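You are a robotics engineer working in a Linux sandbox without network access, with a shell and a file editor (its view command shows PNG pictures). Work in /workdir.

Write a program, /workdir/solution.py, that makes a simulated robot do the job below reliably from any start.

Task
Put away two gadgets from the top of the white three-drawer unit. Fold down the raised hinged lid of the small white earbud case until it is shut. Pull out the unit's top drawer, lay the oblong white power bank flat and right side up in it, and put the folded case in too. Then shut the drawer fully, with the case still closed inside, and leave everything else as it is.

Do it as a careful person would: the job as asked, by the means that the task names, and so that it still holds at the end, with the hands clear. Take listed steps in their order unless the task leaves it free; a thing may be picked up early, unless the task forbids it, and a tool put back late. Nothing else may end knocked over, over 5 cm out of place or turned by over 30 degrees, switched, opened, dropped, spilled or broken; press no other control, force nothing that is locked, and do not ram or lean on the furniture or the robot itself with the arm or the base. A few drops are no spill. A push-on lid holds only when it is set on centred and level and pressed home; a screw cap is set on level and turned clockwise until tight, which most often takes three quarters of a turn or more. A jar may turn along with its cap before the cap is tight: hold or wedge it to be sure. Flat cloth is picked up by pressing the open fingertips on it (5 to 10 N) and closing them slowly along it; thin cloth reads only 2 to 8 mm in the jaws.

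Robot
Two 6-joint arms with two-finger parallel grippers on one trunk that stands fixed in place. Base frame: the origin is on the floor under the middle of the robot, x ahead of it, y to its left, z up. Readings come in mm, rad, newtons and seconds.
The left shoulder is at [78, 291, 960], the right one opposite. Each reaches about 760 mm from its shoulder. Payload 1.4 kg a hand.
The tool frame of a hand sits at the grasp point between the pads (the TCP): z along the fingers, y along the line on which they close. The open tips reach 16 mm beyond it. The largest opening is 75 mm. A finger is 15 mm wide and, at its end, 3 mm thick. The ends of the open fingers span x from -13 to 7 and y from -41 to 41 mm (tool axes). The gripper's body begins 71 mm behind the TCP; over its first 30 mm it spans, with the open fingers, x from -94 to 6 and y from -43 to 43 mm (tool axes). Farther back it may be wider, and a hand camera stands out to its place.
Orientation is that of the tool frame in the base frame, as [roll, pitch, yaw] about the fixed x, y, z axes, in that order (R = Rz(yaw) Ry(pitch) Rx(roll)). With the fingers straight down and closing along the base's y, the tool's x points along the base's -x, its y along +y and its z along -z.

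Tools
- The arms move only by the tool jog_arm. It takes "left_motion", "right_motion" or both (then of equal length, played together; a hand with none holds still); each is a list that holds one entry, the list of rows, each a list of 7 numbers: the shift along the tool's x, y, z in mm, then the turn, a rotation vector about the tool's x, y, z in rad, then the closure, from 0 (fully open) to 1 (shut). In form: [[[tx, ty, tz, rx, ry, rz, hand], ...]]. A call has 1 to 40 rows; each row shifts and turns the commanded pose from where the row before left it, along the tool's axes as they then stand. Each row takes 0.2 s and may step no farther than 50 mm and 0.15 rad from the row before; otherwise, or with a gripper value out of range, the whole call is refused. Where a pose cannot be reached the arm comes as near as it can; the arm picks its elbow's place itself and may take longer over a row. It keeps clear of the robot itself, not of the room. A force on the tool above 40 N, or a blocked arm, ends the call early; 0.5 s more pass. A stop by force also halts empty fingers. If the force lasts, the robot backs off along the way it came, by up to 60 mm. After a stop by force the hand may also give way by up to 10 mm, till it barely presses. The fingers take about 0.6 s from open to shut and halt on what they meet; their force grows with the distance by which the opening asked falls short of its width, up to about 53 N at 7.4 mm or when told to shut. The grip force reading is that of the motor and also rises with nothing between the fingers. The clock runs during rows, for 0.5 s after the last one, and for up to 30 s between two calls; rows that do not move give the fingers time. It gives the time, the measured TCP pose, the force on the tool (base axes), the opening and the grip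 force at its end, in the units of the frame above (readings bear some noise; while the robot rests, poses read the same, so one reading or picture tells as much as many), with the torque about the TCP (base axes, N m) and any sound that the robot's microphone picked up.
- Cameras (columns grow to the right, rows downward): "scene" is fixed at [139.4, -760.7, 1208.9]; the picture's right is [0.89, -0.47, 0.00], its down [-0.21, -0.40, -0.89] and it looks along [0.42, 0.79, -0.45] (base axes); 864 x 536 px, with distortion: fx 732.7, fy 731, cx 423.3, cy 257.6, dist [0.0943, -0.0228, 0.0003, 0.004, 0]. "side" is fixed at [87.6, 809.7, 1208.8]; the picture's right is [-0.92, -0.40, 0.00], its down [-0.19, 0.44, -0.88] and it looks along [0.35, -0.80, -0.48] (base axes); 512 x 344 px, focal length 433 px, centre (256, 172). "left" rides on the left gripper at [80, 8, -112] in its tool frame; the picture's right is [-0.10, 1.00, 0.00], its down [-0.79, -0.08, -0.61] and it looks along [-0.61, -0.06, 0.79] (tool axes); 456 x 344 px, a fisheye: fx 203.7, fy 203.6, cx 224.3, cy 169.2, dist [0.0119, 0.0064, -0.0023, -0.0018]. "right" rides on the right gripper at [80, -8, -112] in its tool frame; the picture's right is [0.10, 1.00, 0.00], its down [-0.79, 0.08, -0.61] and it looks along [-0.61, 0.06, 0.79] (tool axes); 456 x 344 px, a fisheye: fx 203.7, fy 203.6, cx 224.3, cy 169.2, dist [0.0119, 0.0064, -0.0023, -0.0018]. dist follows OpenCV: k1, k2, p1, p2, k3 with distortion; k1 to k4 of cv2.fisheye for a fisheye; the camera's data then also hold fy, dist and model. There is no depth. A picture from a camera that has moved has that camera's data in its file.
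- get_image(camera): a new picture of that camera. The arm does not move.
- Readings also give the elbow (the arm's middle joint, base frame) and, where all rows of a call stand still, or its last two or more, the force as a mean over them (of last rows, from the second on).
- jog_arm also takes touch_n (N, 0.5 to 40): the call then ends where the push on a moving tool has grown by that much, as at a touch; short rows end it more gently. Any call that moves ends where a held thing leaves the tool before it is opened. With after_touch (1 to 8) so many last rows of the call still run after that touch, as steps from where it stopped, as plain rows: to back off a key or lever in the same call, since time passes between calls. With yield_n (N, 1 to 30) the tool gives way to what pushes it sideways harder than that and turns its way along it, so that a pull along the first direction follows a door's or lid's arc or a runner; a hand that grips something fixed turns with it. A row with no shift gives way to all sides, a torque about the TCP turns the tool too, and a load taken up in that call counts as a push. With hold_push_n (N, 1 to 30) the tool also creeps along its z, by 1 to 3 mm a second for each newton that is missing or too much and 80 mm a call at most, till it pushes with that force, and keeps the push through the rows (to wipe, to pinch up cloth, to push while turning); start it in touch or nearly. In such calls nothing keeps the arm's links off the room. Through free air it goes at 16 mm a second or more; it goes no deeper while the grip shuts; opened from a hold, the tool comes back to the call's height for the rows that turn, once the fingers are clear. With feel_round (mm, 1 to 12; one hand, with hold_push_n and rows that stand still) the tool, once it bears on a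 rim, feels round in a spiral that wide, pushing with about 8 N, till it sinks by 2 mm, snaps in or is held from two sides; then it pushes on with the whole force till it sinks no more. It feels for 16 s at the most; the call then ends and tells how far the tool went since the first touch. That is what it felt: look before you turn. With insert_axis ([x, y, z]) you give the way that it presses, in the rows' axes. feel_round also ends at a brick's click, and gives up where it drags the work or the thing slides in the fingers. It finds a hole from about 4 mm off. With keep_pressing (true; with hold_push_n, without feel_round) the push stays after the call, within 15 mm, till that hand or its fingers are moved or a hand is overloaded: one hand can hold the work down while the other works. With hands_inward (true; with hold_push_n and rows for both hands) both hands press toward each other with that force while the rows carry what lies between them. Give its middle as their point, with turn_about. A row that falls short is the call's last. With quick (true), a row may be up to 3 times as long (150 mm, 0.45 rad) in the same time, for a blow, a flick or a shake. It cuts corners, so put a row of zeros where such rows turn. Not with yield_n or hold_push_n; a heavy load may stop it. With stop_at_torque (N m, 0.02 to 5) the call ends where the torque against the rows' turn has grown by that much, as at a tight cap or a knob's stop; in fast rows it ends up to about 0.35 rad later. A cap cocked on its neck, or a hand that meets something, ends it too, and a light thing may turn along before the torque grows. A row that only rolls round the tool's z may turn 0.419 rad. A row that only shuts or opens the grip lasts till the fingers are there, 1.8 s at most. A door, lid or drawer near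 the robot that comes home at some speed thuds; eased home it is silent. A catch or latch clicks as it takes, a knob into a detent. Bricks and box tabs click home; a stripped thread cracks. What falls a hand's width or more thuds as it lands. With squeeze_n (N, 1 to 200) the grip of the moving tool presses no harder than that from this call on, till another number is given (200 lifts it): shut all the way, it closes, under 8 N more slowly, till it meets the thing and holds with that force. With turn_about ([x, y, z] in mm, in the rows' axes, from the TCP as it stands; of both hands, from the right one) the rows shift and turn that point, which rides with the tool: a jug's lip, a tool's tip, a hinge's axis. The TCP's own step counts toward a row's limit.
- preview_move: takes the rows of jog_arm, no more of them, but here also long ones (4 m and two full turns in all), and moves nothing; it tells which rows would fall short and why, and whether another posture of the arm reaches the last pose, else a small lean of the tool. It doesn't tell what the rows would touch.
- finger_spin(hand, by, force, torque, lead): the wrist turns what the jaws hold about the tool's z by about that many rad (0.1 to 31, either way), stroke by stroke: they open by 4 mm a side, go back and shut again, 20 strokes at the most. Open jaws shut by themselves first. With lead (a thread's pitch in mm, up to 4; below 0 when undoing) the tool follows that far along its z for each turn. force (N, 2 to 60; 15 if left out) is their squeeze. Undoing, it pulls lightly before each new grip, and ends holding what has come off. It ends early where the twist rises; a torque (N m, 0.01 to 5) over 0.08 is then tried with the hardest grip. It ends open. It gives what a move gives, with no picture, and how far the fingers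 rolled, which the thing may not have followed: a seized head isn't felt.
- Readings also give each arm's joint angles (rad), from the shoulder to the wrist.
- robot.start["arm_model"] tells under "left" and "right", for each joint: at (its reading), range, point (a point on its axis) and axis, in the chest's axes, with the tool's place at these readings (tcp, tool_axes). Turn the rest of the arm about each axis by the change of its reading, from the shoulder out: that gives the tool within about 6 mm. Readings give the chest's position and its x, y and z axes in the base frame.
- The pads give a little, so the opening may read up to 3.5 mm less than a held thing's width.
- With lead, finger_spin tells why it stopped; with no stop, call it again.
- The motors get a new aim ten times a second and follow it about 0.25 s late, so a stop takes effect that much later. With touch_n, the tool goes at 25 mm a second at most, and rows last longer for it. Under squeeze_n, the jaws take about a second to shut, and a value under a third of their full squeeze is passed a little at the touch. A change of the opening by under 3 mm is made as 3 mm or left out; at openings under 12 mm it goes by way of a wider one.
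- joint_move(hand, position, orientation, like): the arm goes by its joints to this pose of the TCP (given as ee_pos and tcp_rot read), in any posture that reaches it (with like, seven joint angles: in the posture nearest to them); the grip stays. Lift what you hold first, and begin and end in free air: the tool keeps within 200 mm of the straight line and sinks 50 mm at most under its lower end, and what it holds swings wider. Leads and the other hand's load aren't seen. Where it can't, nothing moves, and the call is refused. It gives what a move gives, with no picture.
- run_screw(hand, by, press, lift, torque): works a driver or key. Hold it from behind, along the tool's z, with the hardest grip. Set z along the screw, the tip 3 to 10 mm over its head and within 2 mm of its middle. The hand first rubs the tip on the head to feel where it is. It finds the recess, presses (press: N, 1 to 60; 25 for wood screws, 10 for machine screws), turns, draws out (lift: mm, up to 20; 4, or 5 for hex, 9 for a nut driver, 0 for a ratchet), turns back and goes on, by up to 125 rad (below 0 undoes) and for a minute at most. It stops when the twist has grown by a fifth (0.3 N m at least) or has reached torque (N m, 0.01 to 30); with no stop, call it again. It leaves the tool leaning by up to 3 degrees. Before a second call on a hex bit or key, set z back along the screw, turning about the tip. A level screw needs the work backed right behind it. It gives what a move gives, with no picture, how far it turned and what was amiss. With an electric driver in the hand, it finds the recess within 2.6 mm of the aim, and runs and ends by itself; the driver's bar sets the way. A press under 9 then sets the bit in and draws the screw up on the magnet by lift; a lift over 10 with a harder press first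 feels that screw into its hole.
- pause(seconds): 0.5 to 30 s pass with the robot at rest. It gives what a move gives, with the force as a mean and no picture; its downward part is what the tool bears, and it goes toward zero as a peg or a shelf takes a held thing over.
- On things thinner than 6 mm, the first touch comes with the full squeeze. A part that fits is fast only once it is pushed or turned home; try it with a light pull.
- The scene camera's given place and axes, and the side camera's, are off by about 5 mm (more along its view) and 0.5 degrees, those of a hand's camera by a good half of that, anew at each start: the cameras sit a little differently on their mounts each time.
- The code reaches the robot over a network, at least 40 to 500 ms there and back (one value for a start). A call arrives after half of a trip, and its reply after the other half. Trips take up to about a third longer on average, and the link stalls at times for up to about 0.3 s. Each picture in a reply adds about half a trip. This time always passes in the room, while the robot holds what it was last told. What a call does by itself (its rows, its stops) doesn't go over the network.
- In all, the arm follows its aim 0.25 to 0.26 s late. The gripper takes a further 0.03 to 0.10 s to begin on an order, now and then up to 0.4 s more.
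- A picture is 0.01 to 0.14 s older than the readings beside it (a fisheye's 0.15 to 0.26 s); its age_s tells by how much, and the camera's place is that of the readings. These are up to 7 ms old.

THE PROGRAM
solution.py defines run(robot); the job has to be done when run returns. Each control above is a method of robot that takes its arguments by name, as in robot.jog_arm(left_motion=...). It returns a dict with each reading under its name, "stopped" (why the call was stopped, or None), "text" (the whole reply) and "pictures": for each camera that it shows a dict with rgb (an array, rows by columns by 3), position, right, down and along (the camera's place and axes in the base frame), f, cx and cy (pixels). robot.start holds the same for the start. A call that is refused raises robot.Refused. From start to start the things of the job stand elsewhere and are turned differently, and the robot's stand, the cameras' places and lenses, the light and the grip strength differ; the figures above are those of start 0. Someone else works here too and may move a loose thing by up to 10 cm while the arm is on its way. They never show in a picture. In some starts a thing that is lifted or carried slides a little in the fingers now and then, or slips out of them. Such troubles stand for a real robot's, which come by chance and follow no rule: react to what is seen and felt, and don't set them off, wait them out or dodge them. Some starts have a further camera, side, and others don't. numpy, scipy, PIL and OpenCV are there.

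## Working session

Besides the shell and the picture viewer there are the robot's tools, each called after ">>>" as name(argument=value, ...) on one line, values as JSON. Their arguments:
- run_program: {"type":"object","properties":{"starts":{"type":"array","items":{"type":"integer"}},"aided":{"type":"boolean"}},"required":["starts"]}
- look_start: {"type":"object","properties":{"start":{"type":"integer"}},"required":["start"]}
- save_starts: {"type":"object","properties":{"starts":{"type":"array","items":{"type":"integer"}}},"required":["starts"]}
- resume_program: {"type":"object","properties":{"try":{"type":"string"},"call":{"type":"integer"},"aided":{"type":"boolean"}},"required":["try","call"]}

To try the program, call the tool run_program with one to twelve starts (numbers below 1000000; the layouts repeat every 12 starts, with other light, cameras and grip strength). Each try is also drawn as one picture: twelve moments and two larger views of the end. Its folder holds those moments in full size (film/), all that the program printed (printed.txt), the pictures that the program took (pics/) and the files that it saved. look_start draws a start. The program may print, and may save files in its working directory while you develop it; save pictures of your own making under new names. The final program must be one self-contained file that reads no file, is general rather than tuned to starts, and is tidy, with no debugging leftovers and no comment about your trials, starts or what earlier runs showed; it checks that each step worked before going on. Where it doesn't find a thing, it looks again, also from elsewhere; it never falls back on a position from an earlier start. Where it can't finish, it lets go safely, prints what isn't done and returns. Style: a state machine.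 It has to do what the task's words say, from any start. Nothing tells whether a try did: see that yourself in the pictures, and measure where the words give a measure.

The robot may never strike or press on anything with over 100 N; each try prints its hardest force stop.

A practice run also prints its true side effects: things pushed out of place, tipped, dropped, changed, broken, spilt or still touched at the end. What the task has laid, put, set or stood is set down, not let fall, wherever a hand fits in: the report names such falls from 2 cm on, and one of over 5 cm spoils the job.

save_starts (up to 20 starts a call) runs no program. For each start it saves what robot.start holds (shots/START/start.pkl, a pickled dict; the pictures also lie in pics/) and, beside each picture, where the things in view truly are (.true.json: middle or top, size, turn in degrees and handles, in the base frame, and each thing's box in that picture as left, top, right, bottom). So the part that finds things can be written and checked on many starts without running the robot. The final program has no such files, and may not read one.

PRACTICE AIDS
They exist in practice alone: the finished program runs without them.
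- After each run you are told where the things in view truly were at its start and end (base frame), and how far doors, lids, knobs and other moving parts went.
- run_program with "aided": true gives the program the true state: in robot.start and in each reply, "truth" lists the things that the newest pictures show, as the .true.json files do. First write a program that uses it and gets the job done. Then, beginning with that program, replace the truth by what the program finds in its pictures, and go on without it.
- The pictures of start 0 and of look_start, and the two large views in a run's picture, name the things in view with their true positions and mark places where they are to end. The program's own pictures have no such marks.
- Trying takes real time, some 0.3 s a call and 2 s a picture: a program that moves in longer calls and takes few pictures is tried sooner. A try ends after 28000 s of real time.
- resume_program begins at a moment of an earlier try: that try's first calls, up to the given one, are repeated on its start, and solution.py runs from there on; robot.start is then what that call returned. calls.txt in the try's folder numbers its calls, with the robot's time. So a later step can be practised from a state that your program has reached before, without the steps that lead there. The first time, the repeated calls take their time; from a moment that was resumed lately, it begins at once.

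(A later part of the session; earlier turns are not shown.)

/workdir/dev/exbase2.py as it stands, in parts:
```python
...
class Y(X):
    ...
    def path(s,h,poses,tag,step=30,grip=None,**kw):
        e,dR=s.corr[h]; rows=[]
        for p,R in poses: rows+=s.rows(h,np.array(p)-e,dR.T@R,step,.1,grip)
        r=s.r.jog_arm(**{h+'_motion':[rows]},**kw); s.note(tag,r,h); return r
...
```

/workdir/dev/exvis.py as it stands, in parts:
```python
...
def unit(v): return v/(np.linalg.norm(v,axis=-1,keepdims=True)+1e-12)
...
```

View /workdir/view/a.png

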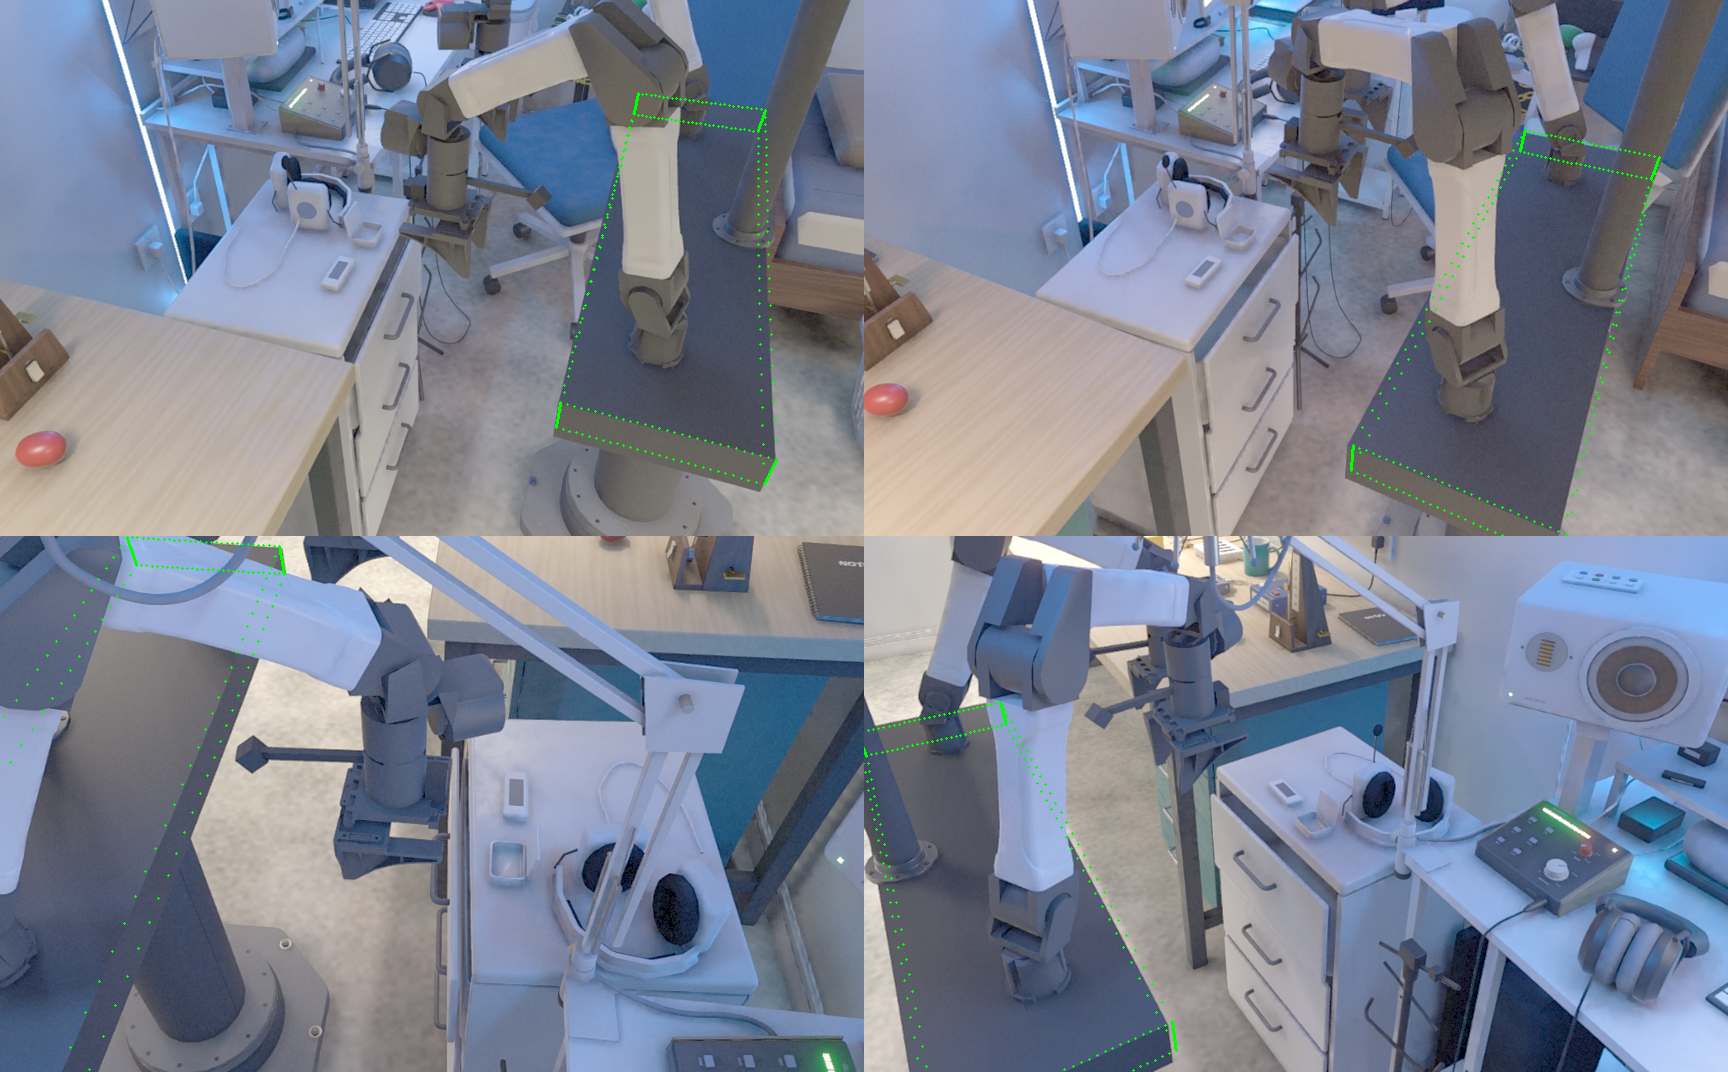

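```bash
mkdir -p /workdir/src && cd /workdir/src && cat > a_geo.py <<'EOF'
"""Put the earbud case and the power bank away in the top drawer of the white unit.

Everything is planned in the unit's frame: the origin lies on the floor under the middle of
the front edge of its top, x points into the unit, y to its left, z up. Millimetres, radians.
"""
from dataclasses import dataclass, field, replace
from itertools import product

import cv2
import numpy as np
from scipy.spatial.transform import Rotation

X, Y, Z = EYE = np.eye(3)
NONE = np.zeros(3)
DOWN = np.diag([-1.0, 1.0, -1.0])       # fingers down, closing along y, camera on the -x side
rad = np.radians

# Shape of the unit
TOP_Z, SLAB_Z, DEPTH, HALF_WIDTH, BODY_HALF = 700.0, 670.6, 324.7, 219.3, 215.5
FRONT_X, FRONT_HALF, FRONT_Z = (-11.9, -1.1), 203.0, (468.0, 647.4)
FLOOR_Z, INNER_HALF, TRAVEL = 464.0, 190.0, 240.0
BAR, BAR_HALF, BAR_RADIUS, DRAWER_PITCH = np.array([-35.6, 10.0, 584.6]), 60.0, 4.6, 208.1

# Shape of the gadgets: x across, y along; the hinge of the case is on its +x side
BANK, DISPLAY = np.array([35.0, 85.0, 14.0]), np.array([19.6, 49.8])
CASE, TRAY_HEIGHT, LID_THICKNESS = np.array([46.0, 60.0, 21.0]), 18.0, 3.0

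# Shape of the robot
FULL_OPENING = 75.0
FINGERTIP = np.array([4.0, 0.0, 16.0])
PLATFORM = ((-80, -430, 800), (160, 430, 860))


class Trouble(Exception):
    """A step could not be done as planned."""


# ---------------------------------------------------------------- geometry

def norm(v):
    return np.linalg.norm(v, axis=-1)


def normed(v):
    return v / (norm(v)[..., None] + 1e-12)


def dot(a, b):
    return np.einsum('...i,...i', a, b)


def turn(vector):
    """Rotation matrices of rotation vectors."""
    vector = np.asarray(vector, float)
    return Rotation.from_rotvec(vector.reshape(-1, 3)).as_matrix().reshape(vector.shape + (3,))


def turn_vector(matrix):
    return Rotation.from_matrix(matrix.reshape(-1, 3, 3)).as_rotvec().reshape(matrix.shape[:-1])


def about(axis, angle):
    return turn(np.multiply.outer(angle, axis))


def pose(place=NONE, axes=EYE):
    """Homogeneous matrices of places and orientations."""
    place, axes = np.asarray(place, float), np.asarray(axes, float)
    out = np.zeros(np.broadcast_shapes(place.shape[:-1], axes.shape[:-2]) + (4, 4))
    out[..., :3, :3], out[..., :3, 3], out[..., 3, 3] = axes, place, 1
    return out


def nudge(six):
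    return pose(six[:3], turn(six[3:6]))


def shifted(frame, by):
    return pose(by) @ frame


def carry(frame, points):
    """Points of a frame in the axes that the frame is given in."""
    return np.asarray(points, float) @ frame[:3, :3].T + frame[:3, 3]


def between(a, b, shares):
    """Poses on the straight way from a to b."""
    spin = turn_vector(a[:3, :3].T @ b[:3, :3])
    return pose(a[:3, 3] + np.outer(shares, b[:3, 3] - a[:3, 3]), a[:3, :3] @ turn(np.outer(shares, spin)))


inverse = np.linalg.inv


@dataclass
class Box:
    low: tuple
    high: tuple
    frame: np.ndarray = field(default_factory=pose)

    def distance(self, points):
        local = carry(inverse(self.frame), points)
        gap = np.maximum(np.subtract(self.low, local), local - np.array(self.high))
        return norm(np.maximum(gap, 0)) + np.minimum(gap.max(-1), 0)

    def hides(self, points, eye, shrink=2.0):
        """Whether the lines from the points to the eye pass through the box."""
        local = inverse(self.frame)
        start = carry(local, points)
        way = carry(local, eye) - start + 1e-9
        a, b = (np.add(self.low, shrink) - start) / way, (np.subtract(self.high, shrink) - start) / way
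        return np.minimum(np.maximum(a, b).min(-1), 1) > np.maximum(np.minimum(a, b).max(-1), 0)


def unit_boxes(slide):
    """The solid parts of the unit with its top drawer out by so much."""
    front, back = FRONT_X[0] - slide, FRONT_X[1] - slide
    boxes = [Box((0, -HALF_WIDTH, SLAB_Z), (DEPTH, HALF_WIDTH, TOP_Z)),
             Box((front, -FRONT_HALF, FRONT_Z[0]), (back, FRONT_HALF, FRONT_Z[1])),
             Box((back, -FRONT_HALF, FLOOR_Z - 12), (DEPTH, FRONT_HALF, FLOOR_Z)),
             Box((0, -BODY_HALF, 0), (DEPTH, BODY_HALF, FLOOR_Z))]
    for low, high in ((INNER_HALF, BODY_HALF), (-BODY_HALF, -INNER_HALF)):
        boxes.append(Box((0, low, FLOOR_Z), (DEPTH, high, SLAB_Z)))
        boxes.append(Box((back, max(low, -FRONT_HALF), FLOOR_Z), (0, min(high, FRONT_HALF), FRONT_Z[1])))
    return boxes

EOF
cat > b_edges.py <<'EOF'

# ---------------------------------------------------------------- edge models
# A model is a table with one row for each point on an edge. The edge may be rounded, and the
# picture is expected to get darker across it toward OUT (with SIGN -1: brighter). It shows
# only while the camera lies on the SEEN side of one face and not on the HIDDEN side of another.

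POINT, ALONG, OUT, SEEN, HIDDEN = (slice(i, i + 3) for i in range(0, 15, 3))
RADIUS, SIGN = 15, 16


def edge(a, b, count, out=NONE, seen=NONE, hidden=NONE, radius=0.0, sign=1):
    a, b = np.array(a, float), np.array(b, float)
    points = a + np.outer((np.arange(count) + 0.5) / count, b - a)
    return np.hstack([points, np.tile([*normed(b - a), *out, *seen, *hidden, radius, sign], (count, 1))])


def outline(low, high, radius, counts, without=()):
    """The silhouette edges of a rounded box, but for those beside the faces in 'without'."""
    low, high, rows = np.add(low, radius), np.subtract(high, radius), []
    for k, s, t in product(range(3), (-1, 1), (-1, 1)):
        one, other = s * EYE[k - 1], t * EYE[k - 2]
        if counts[k] and not any(dot(one + other, face) > 0 for face in without):
            start = np.where(one + other > 0, high, low)
            end = start + (high - low) * EYE[k]
            rows += [edge(start, end, counts[k], one + other, one, other, radius),
                     edge(start, end, counts[k], one + other, other, one, radius)]
    return np.vstack(rows)


def dark_rod(a, b, count):
    return np.vstack([edge(p, q, count, radius=BAR_RADIUS, sign=-1) for p, q in ((a, b), (b, a))])


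def placed(model, frame):
    model = model.copy()
    model[:, POINT] = carry(frame, model[:, POINT])
    for part in (ALONG, OUT, SEEN, HIDDEN):
        model[:, part] = model[:, part] @ frame[:3, :3].T
    return model


def silhouette(model, eye):
    """The model's edge points as seen from the eye, the way across each, and which show."""
    sight = normed(eye - model[..., POINT])
    across = normed(np.cross(model[..., ALONG], sight))
    across *= np.where(dot(across, model[..., OUT]) < 0, -1, 1)[..., None]
    shows = (dot(sight, model[..., SEEN]) >= 0) & (dot(sight, model[..., HIDDEN]) <= 0)
    shows &= np.abs(dot(sight, model[..., ALONG])) < 0.97
    return model[..., POINT] + across * model[..., RADIUS, None], across, shows


def handle_edges(level):
    middle = BAR - Z * DRAWER_PITCH * level
    ends = [middle + Y * BAR_HALF * s for s in (-1, 1)]
    posts = [dark_rod(end + X * 6, end + X * 21, 3) for end in ends]
    return np.vstack([dark_rod(ends[0] + Y * 8, ends[1] - Y * 8, 10), *posts])


BODY_EDGES = np.vstack([
    outline((0, -HALF_WIDTH, SLAB_Z), (DEPTH, HALF_WIDTH, TOP_Z), 7, (24, 32, 0)),
    outline((0, -BODY_HALF, 60), (DEPTH, BODY_HALF, FLOOR_Z), 1, (0, 0, 10), [X]),
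    handle_edges(1), handle_edges(2)])
DRAWER_EDGES = np.vstack([
    outline((FRONT_X[0], -FRONT_HALF, FRONT_Z[0]), (FRONT_X[1], FRONT_HALF, FRONT_Z[1]), 2, (0, 28, 10), [-Z]),
    handle_edges(0)])


def unit_edges(slide):
    return np.vstack([BODY_EDGES, placed(DRAWER_EDGES, pose(-X * slide))])


def finger_edges(opening):
    """Outline of the two dark fingers, in the tool's frame."""
    inner = [(-8.2, 0, 13), (-18.9, 0, 0), (-28.6, 0, -15), (-38.7, 0, -30)]
    outer = [(7, 2.2, 13), (7, 4.2, 0), (7, 7.8, -15), (7, 14.3, -30), (7, 20.9, -45), (7, 22.7, -62)]
    rows = []
    for side, (line, out) in product((-1, 1), ((inner, -Y), (outer, Y))):
        points = (np.array(line) + Y * opening / 2) * (1, side, 1)
        rows += [edge(a, b, 5, out * side, sign=-1) for a, b in zip(points, points[1:])]
    return np.vstack(rows)

EOF
cat > c_view.py <<'EOF'

# ---------------------------------------------------------------- pictures

def sample(image, pixels):
    flat = pixels.reshape(-1, pixels.shape[-2], 2).astype(np.float32)
    values = cv2.remap(image, flat[..., 0], flat[..., 1], cv2.INTER_LINEAR)
    return values.reshape(pixels.shape[:-1] + image.shape[2:])


class View:
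    """One picture, with the pose of its camera and a mask of the pixels that count."""

    def __init__(self, picture):
        self.lens = picture
        axes = np.array([picture['right'], picture['down'], picture['along']], float).T
        self.pose = pose(picture['position'], Rotation.from_matrix(axes).as_matrix())
        grey = np.log(np.asarray(picture['rgb'], np.float32).mean(2) + 8)
        self.grey = cv2.GaussianBlur(grey, (0, 0), 0.8)
        self.mask = np.zeros(grey.shape, np.float32)
        self.mask[3:-3, 3:-3] = 1
        self.fisheye = picture.get('model') == 'fisheye'
        if self.fisheye:
            rows, columns = np.indices(grey.shape)
            self.mask[np.hypot(columns - picture['cx'], rows - picture['cy']) > 1.05 * picture['f']] = 0

    @property
    def eye(self):
        return self.pose[:3, 3]

    def project(self, points, camera=None):
        camera = self.pose if camera is None else camera
        x, y, z = np.moveaxis((points - camera[:3, 3]) @ camera[:3, :3], -1, 0)
        k = [*self.lens.get('dist', ()), 0, 0, 0, 0, 0]
        if self.fisheye:
            r = np.hypot(x, y) + 1e-9
            angle = np.arctan2(r, z)
            scale = angle * np.polyval([k[3], k[2], k[1], k[0], 1], np.minimum(angle, 1.5) ** 2) / r
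            u, v = x * scale, y * scale
        else:
            u, v = (np.clip(w / np.maximum(z, 1e-3), -1.2, 1.2) for w in (x, y))
            r = u * u + v * v
            scale = np.polyval([k[4], k[1], k[0], 1], r)
            u, v = (u * scale + 2 * k[2] * u * v + k[3] * (r + 2 * u * u),
                    v * scale + 2 * k[3] * u * v + k[2] * (r + 2 * v * v))
        return np.stack([u * self.lens['f'] + self.lens['cx'],
                         v * self.lens.get('fy', self.lens['f']) + self.lens['cy']], -1)

    def blank(self, corners, camera=None, margin=3):
        """Take a convex body out of the pixels that count."""
        corners = np.asarray(corners, float)
        points = np.vstack([corners + (corner - corners) * share for corner in corners for share in (0, 0.35)])
        hull = cv2.convexHull(np.round(self.project(points, camera)).astype(np.int32))
        cv2.fillConvexPoly(self.mask, hull, 0)
        cv2.polylines(self.mask, [hull], True, 0, 2 * margin + 1)

    def blank_gripper(self, mount, opening):
        finger = np.array([(7, 0, 17), (-4, 0, 17), (7, 3, 17), (7, 22, -45), (7, 23, -71), (7, 0, -71), (-75, 0, -62)])
        for side in (-1, 1):
            self.blank((finger + Y * opening / 2) * (1, side, 1), mount)
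        self.blank(list(product((7,), (-20, opening / 2 + 23), (-61, -75))), mount)
        self.blank(list(product((7, -94), (-60, 60), (-73, -130))), mount)

    def trace(self, model, blocks=(), camera=None):
        """Where the model's edges fall in the picture, the way they get darker, and which show."""
        camera = self.pose if camera is None else camera
        points, across, shows = silhouette(model, camera[:3, 3])
        for box in blocks:
            shows &= ~box.hides(points, camera[:3, 3])
        pixels = self.project(points, camera)
        along = normed(self.project(points + model[:, ALONG], camera) - pixels)
        darker = along[:, ::-1] * (-1, 1)
        darker *= (np.sign(dot(self.project(points + across, camera) - pixels, darker)) * model[:, SIGN])[:, None]
        return pixels, darker, shows & (sample(self.mask, pixels) > 0.99)

    def seek(self, pixels, darker, reach):
        """The best step in brightness near each pixel: how far off it lies, and its weight."""
        steps = np.arange(-reach - 1, reach + 1.1, 0.5)
        line = pixels[:, None] + darker[:, None] * steps[:, None]
        profile = sum(sample(self.grey, line + darker[:, None, ::-1] * (-k, k)) for k in (-1.5, 0, 1.5)) / 3
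        slope, steps = profile[:, :-2] - profile[:, 2:], steps[1:-1]
        best = np.argmax((slope * np.exp(-0.85 * (steps / reach) ** 2))[:, 1:-1], 1) + 1
        before, peak, after = (slope[np.arange(len(best)), best + k] for k in (-1, 0, 1))
        offset = steps[best] + 0.25 * np.clip((before - after) / np.minimum(before - 2 * peak + after, -1e-6), -1, 1)
        return offset, np.where((peak >= before) & (peak >= after) & (peak > 0.012), np.minimum(peak / 0.05, 1), 0)

    def slopes(self, blur):
        """For each pixel the way in which the picture gets darker; at a clear edge its length nears 1."""
        grey = cv2.GaussianBlur(self.grey, (0, 0), blur)
        slope = -np.dstack([cv2.Sobel(grey, -1, 1, 0), cv2.Sobel(grey, -1, 0, 1)]) / 8
        return slope / (norm(slope) + 0.015)[..., None] * self.mask[..., None]

    def sweep(self, model, xs, ys, yaws, blur):
        """How well the upright model fits at each place and yaw: the sum of its edges, and their number."""
        step, slopes = xs[1] - xs[0], self.slopes(blur)
        points = model[:, POINT] + normed(model[:, OUT]) * model[:, RADIUS, None]
        pad = int(norm(points[:, :2]).max() / step) + 2
        wide = np.meshgrid(*(v[0] + step * np.arange(-pad, len(v) + pad) for v in (xs, ys)), indexing='ij')
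        kinds, kind_of = np.unique(np.c_[np.round(points[:, 2]), model[:, 3:]], axis=0, return_inverse=True)
        total, count = np.zeros((2, len(yaws), len(xs), len(ys)), np.float32)
        for height in np.unique(kinds[:, 0]):
            plane = np.dstack([*wide, np.full_like(wide[0], height)])
            pixels, sight = self.project(plane), normed(self.eye - plane).astype(np.float32)
            slope, valid = sample(slopes, pixels), sample(self.mask, pixels) > 0.99
            darker = np.dstack([dot(self.project(plane + axis) - pixels, slope) for axis in EYE])
            darker = (normed(darker) * norm(slope)[..., None]).astype(np.float32)
            sideways, doubled = np.cross(sight, darker), sight
            for k, (i, yaw) in product(np.flatnonzero(kinds[:, 0] == height), enumerate(yaws)):
                spin = about(Z, yaw).astype(np.float32)
                along, out, seen, hidden = kinds[k, 1:13].reshape(4, 3).astype(np.float32) @ spin.T
                shows = valid & (sight @ seen >= 0) & (sight @ hidden <= 0)
                fit = sideways @ along * np.where(sight @ np.cross(out, along) < 0, -1, 1) * kinds[k, -1]
                fit = np.maximum(fit, 0) ** 2 / (1.01 - (sight @ along) ** 2) * shows
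                for a, b in np.round(points[kind_of.ravel() == k] @ spin[:2].T / step).astype(int) + pad:
                    total[i] += fit[a:a + len(xs), b:b + len(ys)]
                    count[i] += shows[a:a + len(xs), b:b + len(ys)]
        return total, count

    def aim(self, model, blocks, limit=rad(10), step=rad(0.7)):
        """The turn of the camera about its own axes that best lays the model on the picture."""
        _, darker, shows = self.trace(model, blocks)
        rays = carry(inverse(self.pose), silhouette(model, self.eye)[0][shows])
        angles, slopes, best = np.arange(-limit, limit + step / 2, step), self.slopes(1.5), (-1, NONE)
        for roll in angles[::2]:
            turns = np.array(list(product(angles, angles, [roll])))
            fit = dot(sample(slopes, self.project(rays @ turn(turns), pose())), darker[shows])
            fit = (np.maximum(fit, 0) ** 2).sum(1)
            best = max(best, (fit.max(), turns[fit.argmax()]), key=lambda item: item[0])
        return best[1]


@dataclass
class Fit:
    value: np.ndarray
    spread: np.ndarray      # covariance
    share: float            # of the edge points in view, those found where the model has them
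    count: int              # edge points in view


def fit_edges(views, scene, prior, spread, reaches, start=None, blocks=()):
    """Least-squares fit of a model to the pictures. scene(value) gives the model and the cameras' poses."""
    root = np.linalg.cholesky(spread)
    state = np.zeros(len(prior)) if start is None else np.linalg.solve(root, start - prior)
    for reach in reaches:
        scenes = [scene(prior + root @ (state + 1e-3 * step)) for step in (0 * state, *np.eye(len(state)))]
        normal, pull, found, count = np.eye(len(state)), -state, 0.0, 0
        for k, view in enumerate(views):
            pixels, darker, shows = view.trace(scenes[0][0], blocks, scenes[0][1][k])
            if not shows.any():
                continue
            pixels, darker = pixels[shows], darker[shows]
            offset, weight = view.seek(pixels, darker, reach)
            moved = [view.project(silhouette(model[shows], cameras[k][:3, 3])[0], cameras[k]) for model, cameras in scenes[1:]]
            slopes = dot(np.array(moved) - pixels, darker) / 1e-3
            found, count = found + weight[np.abs(offset) < 1.1].sum(), count + len(pixels)
            weight = weight / (1 + (offset / (0.3 * reach)) ** 2)
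            normal, pull = normal + (slopes * weight) @ slopes.T, pull + slopes @ (weight * offset)
        state = state + np.linalg.solve(normal, pull)
    return Fit(prior + root @ state, root @ inverse(normal) @ root.T, found / max(count, 1), count)


def variances(*sigmas):
    return np.diag(np.hstack(sigmas).astype(float) ** 2)

EOF
sed -i 's/sideways, doubled = np.cross(sight, darker), sight/sideways = np.cross(sight, darker)/' c_view.py
cat > d_arm.py <<'EOF'

# ---------------------------------------------------------------- arms

JOINTS = [0, 1, 3, 4, 5, 6]
FRICTION = np.array([4, 11, 10, 10, 6, 5]) / 1000       # a joint comes to rest about so far short of its aim
FLEX = np.r_[[1.5] * 3, [rad(0.3)] * 3]                 # error of the tool that differs from look to look


class Arm:
    """One arm: its kinematics, the errors of its readings as the camera shows them, and its moves."""

    def __init__(self, robot, name):
        self.robot, self.name, self.side = robot, name, 1 if name == 'left' else -1
        start, model = robot.start, robot.start['arm_model'][name]
        chest = pose(start['chest position'], np.array(start['chest axes'], float).T)
        self.zero, self.limits = np.array(model['at'])[JOINTS], np.array(model['range'])[JOINTS]
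        self.points = carry(chest, np.array(model['point'])[JOINTS])
        self.axes = normed(np.array(model['axis'])[JOINTS] @ chest[:3, :3].T)
        self.tool = chest @ pose(model['tcp'], Rotation.from_matrix(np.array(model['tool_axes']).T).as_matrix())
        self.mount = inverse(self.tool) @ View(start['pictures'][name]).pose
        self.base = pose()                              # the robot's base in the unit's frame
        self.errors = np.zeros(15)                      # joint offsets, shift of the base, flex at the tool
        self.spread = variances(rad([1.5, 2.5, 3, 4, 4, 3]), [14] * 3, FLEX)
        self.calibrated = False
        self.lags = np.array([-FRICTION, FRICTION])     # of each joint after a move down or up
        self.heading = np.zeros(6)
        self.closure = 0.0
        self.read(start)
        self.aim = self.angles.copy()                   # joint angles of the commanded pose

    def read(self, reply):
        self.reply = reply
        self.angles = np.array(reply[self.name + '_joint angles'])[JOINTS]
        self.opening = reply[self.name + '_opening']

    # kinematics

    def chain(self, angles, errors=None):
        """The tool's pose, a point on each joint's axis, and the axes."""
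        errors = self.errors if errors is None else errors
        spins = turn((angles + errors[:6] - self.zero)[..., None] * self.axes)
        frame, points, axes = np.broadcast_to(shifted(self.base, errors[6:9]), angles.shape[:-1] + (4, 4)), [], []
        for k, (point, axis) in enumerate(zip(self.points, self.axes)):
            points.append(frame[..., :3, :3] @ point + frame[..., :3, 3])
            axes.append(frame[..., :3, :3] @ axis)
            frame = frame @ pose(point - spins[..., k, :, :] @ point, spins[..., k, :, :])
        return frame @ self.tool @ nudge(errors[9:15]), np.stack(points, -2), np.stack(axes, -2)

    @property
    def pose(self):
        return self.chain(self.angles)[0]

    def solve(self, goals, seed=None):
        """Joint angles for tool poses, and the room that each leaves to the joints' limits (below 0: out of reach)."""
        seed = np.array([0.5, 1.0, 1.3, 0.3, 1.57, 0.0]) if seed is None else seed
        angles = np.broadcast_to(seed, (len(goals), 6)).copy()
        active, miss = np.arange(len(goals)), np.zeros(len(goals))
        for _ in range(25):
            tool, points, axes = self.chain(angles[active])
            place, goal = tool[:, :3, 3], goals[active]
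            error = np.hstack([goal[:, :3, 3] - place, 200 * turn_vector(goal[:, :3, :3] @ tool[:, :3, :3].mT)])
            slopes = np.concatenate([np.cross(axes, place[:, None] - points), 200 * axes], -1)
            step = np.linalg.solve(slopes @ slopes.mT + 20 * np.eye(6), slopes @ error[..., None])[..., 0]
            step /= np.maximum(1, np.abs(step).max(1, keepdims=True) / 0.4)
            angles[active], miss[active] = np.clip(angles[active] + step, *self.limits.T), norm(error)
            active = active[miss[active] > 0.2]
            if not len(active):
                break
        room = np.minimum(angles - self.limits[:, 0] - (0, 0, 0.2, 0, 0, 0), self.limits[:, 1] - angles).min(1)
        return angles, np.where(miss < 1, room, -1)

    def spheres(self, angles, opening):
        """Balls that cover the hand, but for its fingertips, and the forearm."""
        half = opening / 2
        hand = [(88, 8 * self.side, -119, 21), (45, 8 * self.side, -119, 9), (-44, 0, -122, 36), (-44, 0, -175, 34)]
        for s in (-1, 1):
            hand += [(-3, s * (half + 7), -30, 10), (-3, s * (half + 12), -58, 11), (-45, s * (half + 5), -42, 8),
                     (-85, s * (half + 11), -66, 12), (-80, s * 30, -86, 15), (-8, s * 30, -86, 15)]
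        hand = np.array(hand, float)
        tool, points, axes = self.chain(angles)
        elbow, wrist, motor = points[..., 2, :], points[..., 3, :], points[..., 4, :]
        rise = np.cross(normed(wrist - elbow), axes[..., 2, :])
        arm = [motor + 24 * axes[..., 4, :] * np.sign(dot(axes[..., 4, :], motor - points[..., 5, :]))[..., None], wrist]
        arm += [elbow + (wrist - elbow) * k + rise * 50 * (1 - k) for k in (0.25, 0.5, 0.75)]
        centres = hand[:, :3] @ tool[..., :3, :3].mT + tool[..., None, :3, 3]
        return np.concatenate([centres, np.stack(arm, -2)], -2), np.r_[hand[:, 3], 41, 42, 36, 36, 36]

    def clearance(self, angles, opening, boxes):
        centres, radii = self.spheres(angles, opening)
        boxes = [*boxes, Box(*PLATFORM, self.base)]
        return np.min([(box.distance(centres) - radii).min(-1) for box in boxes], 0)

    # moves

    def jog(self, aims, **options):
        """Command the joint angles one after the other, as rows of tool steps."""
        frames = self.chain(np.vstack([self.aim, aims]), 0 * self.errors)[0]
        rows = []
        for a, b in zip(frames, frames[1:]):
            whole = inverse(a) @ b
            count = int(max(norm(whole[:3, 3]) / 45, norm(turn_vector(whole[:3, :3])) / 0.14)) + 1
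            way = between(a, b, np.linspace(0, 1, count + 1))
            rows += [[*s[:3, 3].tolist(), *turn_vector(s[:3, :3]).tolist(), self.closure] for s in inverse(way[:-1]) @ way[1:]]
        for first in range(0, len(rows), 40):
            self.read(self.robot.jog_arm(**{self.name + '_motion': [rows[first:first + 40]]}, **options))
            if self.reply['stopped']:
                self.aim = self.angles.copy()
                raise Trouble(f'the {self.name} arm was stopped: {self.reply["stopped"]}')
        self.aim = np.array(aims[-1])

    def follow(self, path, free=True):
        """Pass through joint angles, each aimed beyond by what friction will hold back."""
        aims, last = [], self.angles
        for angles in path:
            self.heading = np.where(np.abs(angles - last) > 0.0015, np.sign(angles - last), self.heading)
            last = np.where(np.abs(angles - last) > 0.0015, angles, last)
            aims.append(angles + self.lags.mean(0) + self.heading * np.diff(self.lags, axis=0)[0] / 2)
        start = self.angles
        self.jog(np.clip(aims, *self.limits.T))
        if free:
            for k in np.flatnonzero((self.angles - start) * self.heading > 0.004):
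                row = int(self.heading[k] > 0)
                self.lags[row, k] += 0.35 * (self.aim[k] - self.angles[k] - self.lags[row, k])

    def track(self, goals, step):
        """Joint angles along straight lines through tool poses, about a step (mm) apart and slower at the ends."""
        goals = np.array([self.pose, *goals])
        lengths = [max(norm(b[:3, 3] - a[:3, 3]), 250 * norm(turn_vector(a[:3, :3].T @ b[:3, :3])), 0.1)
                   for a, b in zip(goals, goals[1:])]
        marks = np.r_[0, np.cumsum(lengths)]
        places = np.interp(eased(marks[-1] / step) * marks[-1], marks, np.arange(len(goals)))
        poses = [between(goals[k], goals[k + 1], [s - k])[0] for s in places for k in [min(int(s), len(goals) - 2)]]
        angles, room = self.solve(np.array(poses), self.angles)
        if room.min() < -0.2:
            raise Trouble(f'the {self.name} arm cannot reach along the way')
        return angles

    def glide(self, *goals, step=12.0, free=True):
        self.follow(self.track(goals, step), free)

    def settle(self, goal, tolerance=1.5, tries=3):
        """Work off what the fingertips still lack to the pose. Returns the distance left."""
        for attempt in range(tries + 1):
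            miss = norm(carry(self.pose, FINGERTIP) - carry(goal, FINGERTIP))
            if miss < tolerance or attempt == tries:
                return miss
            wanted = self.solve(goal[None], self.angles)[0][0]
            lack, lag = wanted - self.angles, self.aim - self.angles
            usual = np.where(lack > 0, self.lags[1], self.lags[0])
            leaning = (lag - self.lags.mean(0)) * np.sign(lack) > 0.3 * FRICTION
            aim = np.where(leaning, self.aim + lack, wanted + usual - 0.2 * FRICTION * np.sign(lack))
            busy = np.abs(lack) > 0.0015
            self.heading = np.where(busy, np.sign(lack), self.heading)
            aim = np.clip(np.where(busy, aim, self.aim), *self.limits.T)
            self.jog([(self.aim + aim) / 2, aim])

    def grip(self, opening, **options):
        self.closure = float(np.clip(1 - opening / FULL_OPENING, 0, 1))
        self.jog([self.aim] * 2, **options)

    def rest(self):
        self.read(self.robot.pause(seconds=0.5))


def eased(steps):
    """Shares of a way, in about so many even steps, that start and end slowly."""
    even = max(int(np.ceil(steps - 1.6)), 0)
    sizes = np.r_[0.4, np.ones(even), 0.6, 0.3, 0.1]
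    return np.cumsum(sizes) / sizes.sum()

EOF
cat > /workdir/dev/test_core.py <<'EOF'
import sys,time; sys.path.insert(0,'/workdir/dev')
from lib import start,gam
exec(''.join(open(f'/workdir/src/{n}.py').read() for n in('a_geo','b_edges','c_view','d_arm')))
import os
np.set_printoptions(precision=1,suppress=True,linewidth=170)
xs,ys,yaws=np.arange(360,720,8.),np.arange(-300,301,8.),rad(np.arange(-30,31,3))
M=unit_edges(6); M=M[np.abs(M[:,5])<.5][::2]
for i in [0,1,2,4,5,7,9,11,13,21,424242]:
    s=start(i)
    for c in('scene','side'):
        t=time.time(); v=View(s['pictures'][c]); tot,cnt=v.sweep(M,xs,ys,yaws,v.lens['f']/300)
        sc=tot/(cnt+30); k=np.unravel_index(sc.argmax(),sc.shape); g=np.array([xs[k[1]],ys[k[2]],yaws[k[0]]]); t1=time.time()-t
        far=sc.copy(); far[:,max(0,k[1]-5):k[1]+6,max(0,k[2]-5):k[2]+6]=0
        scene=lambda x:(unit_edges(x[3]),[inverse(pose([x[0],x[1],0],about(Z,x[2])))@v.pose@nudge(x[4:])])
        f=fit_edges([v],scene,np.r_[g,6,np.zeros(6)],variances(15,15,rad(3),10,[5]*3,[rad(.4)]*3),[10,8,6,4,3,2,2],blocks=unit_boxes(6))
        print(i,c,g[:2],round(np.degrees(g[2])),round(float(sc.max()),2),round(float(far.max()),2),f.value[:2],np.degrees(f.value[2:3]),f.value[3:4],round(float(f.share),2),f.count,round(t1,1),round(time.time()-t,1))
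EOF
python3 /workdir/dev/test_core.py
```

```text
0 scene [536.  36.] 3 0.35 0.21 [534.1  21.6] [3.7] [12.1] 0.8 209 0.2 0.3
0 side [536.  28.] 3 0.33 0.26 [540.9  28.2] [3.9] [12.3] 0.85 226 0.2 0.3
1 scene [536.  68.] 3 0.34 0.26 [542.   73.2] [3.8] [12.2] 0.66 233 0.2 0.3
1 side [536.  84.] 3 0.39 0.27 [535.5  75. ] [3.5] [12.] 0.69 264 0.2 0.3
2 scene [536.   4.] 3 0.36 0.28 [539.9  15.6] [3.] [12.5] 0.72 233 0.2 0.3
2 side [544.  28.] 3 0.41 0.26 [543.6  27.7] [3.7] [12.2] 0.83 262 0.2 0.3
4 scene [544.  20.] 3 0.26 0.21 [544.6  22.7] [3.4] [12.2] 0.53 245 0.2 0.3
4 side [528.  12.] 6 0.32 0.23 [535.2  22.9] [3.6] [12.1] 0.71 250 0.2 0.2
5 scene [480.  20.] 3 0.32 0.25 [487.7  31.1] [3.3] [11.6] 0.59 256 0.2 0.3
5 side [488.  20.] 3 0.39 0.31 [489.2  25.7] [3.7] [12.3] 0.75 263 0.2 0.2
7 scene [552.  12.] 3 0.35 0.23 [544.1  21. ] [3.6] [12.3] 0.83 265 0.2 0.3
7 side [552.  12.] 3 0.37 0.3 [549.8  18.7] [3.7] [11.5] 0.72 233 0.2 0.2
9 scene [536.  36.] 3 0.27 0.18 [539.5  37.7] [4.] [12.5] 0.65 260 0.2 0.3
9 side [544.  20.] 3 0.4 0.28 [542.6  27.1] [3.7] [12.2] 0.77 199 0.2 0.2
11 scene [544.  36.] 3 0.28 0.2 [536.7  25.4] [3.8] [12.1] 0.68 262 0.2 0.3
11 side [544.  28.] 3 0.27 0.21 [543.2  27.1] [3.2] [12.3] 0.7 194 0.2 0.2
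13 scene [536.  68.] 3 0.32 0.28 [538.3  69.6] [3.4] [12.2] 0.8 209 0.2 0.3
13 side [544.  76.] 3 0.42 0.27 [543.2  76. ] [3.3] [11.2] 0.73 236 0.2 0.2
21 scene [560.  28.] 3 0.33 0.29 [557.9  32.6] [3.9] [12.5] 0.76 209 0.2 0.3
21 side [552.  20.] 3 0.35 0.29 [546.7  26.7] [3.8] [12.2] 0.8 256 0.2 0.2
424242 scene [536.   4.] 3 0.38 0.29 [527.6  15.8] [3.1] [12.] 0.74 265 0.2 0.3
424242 side [544.  20.] 3 0.43 0.28 [539.8  23.4] [3.5] [12.] 0.81 209 0.2 0.2
```

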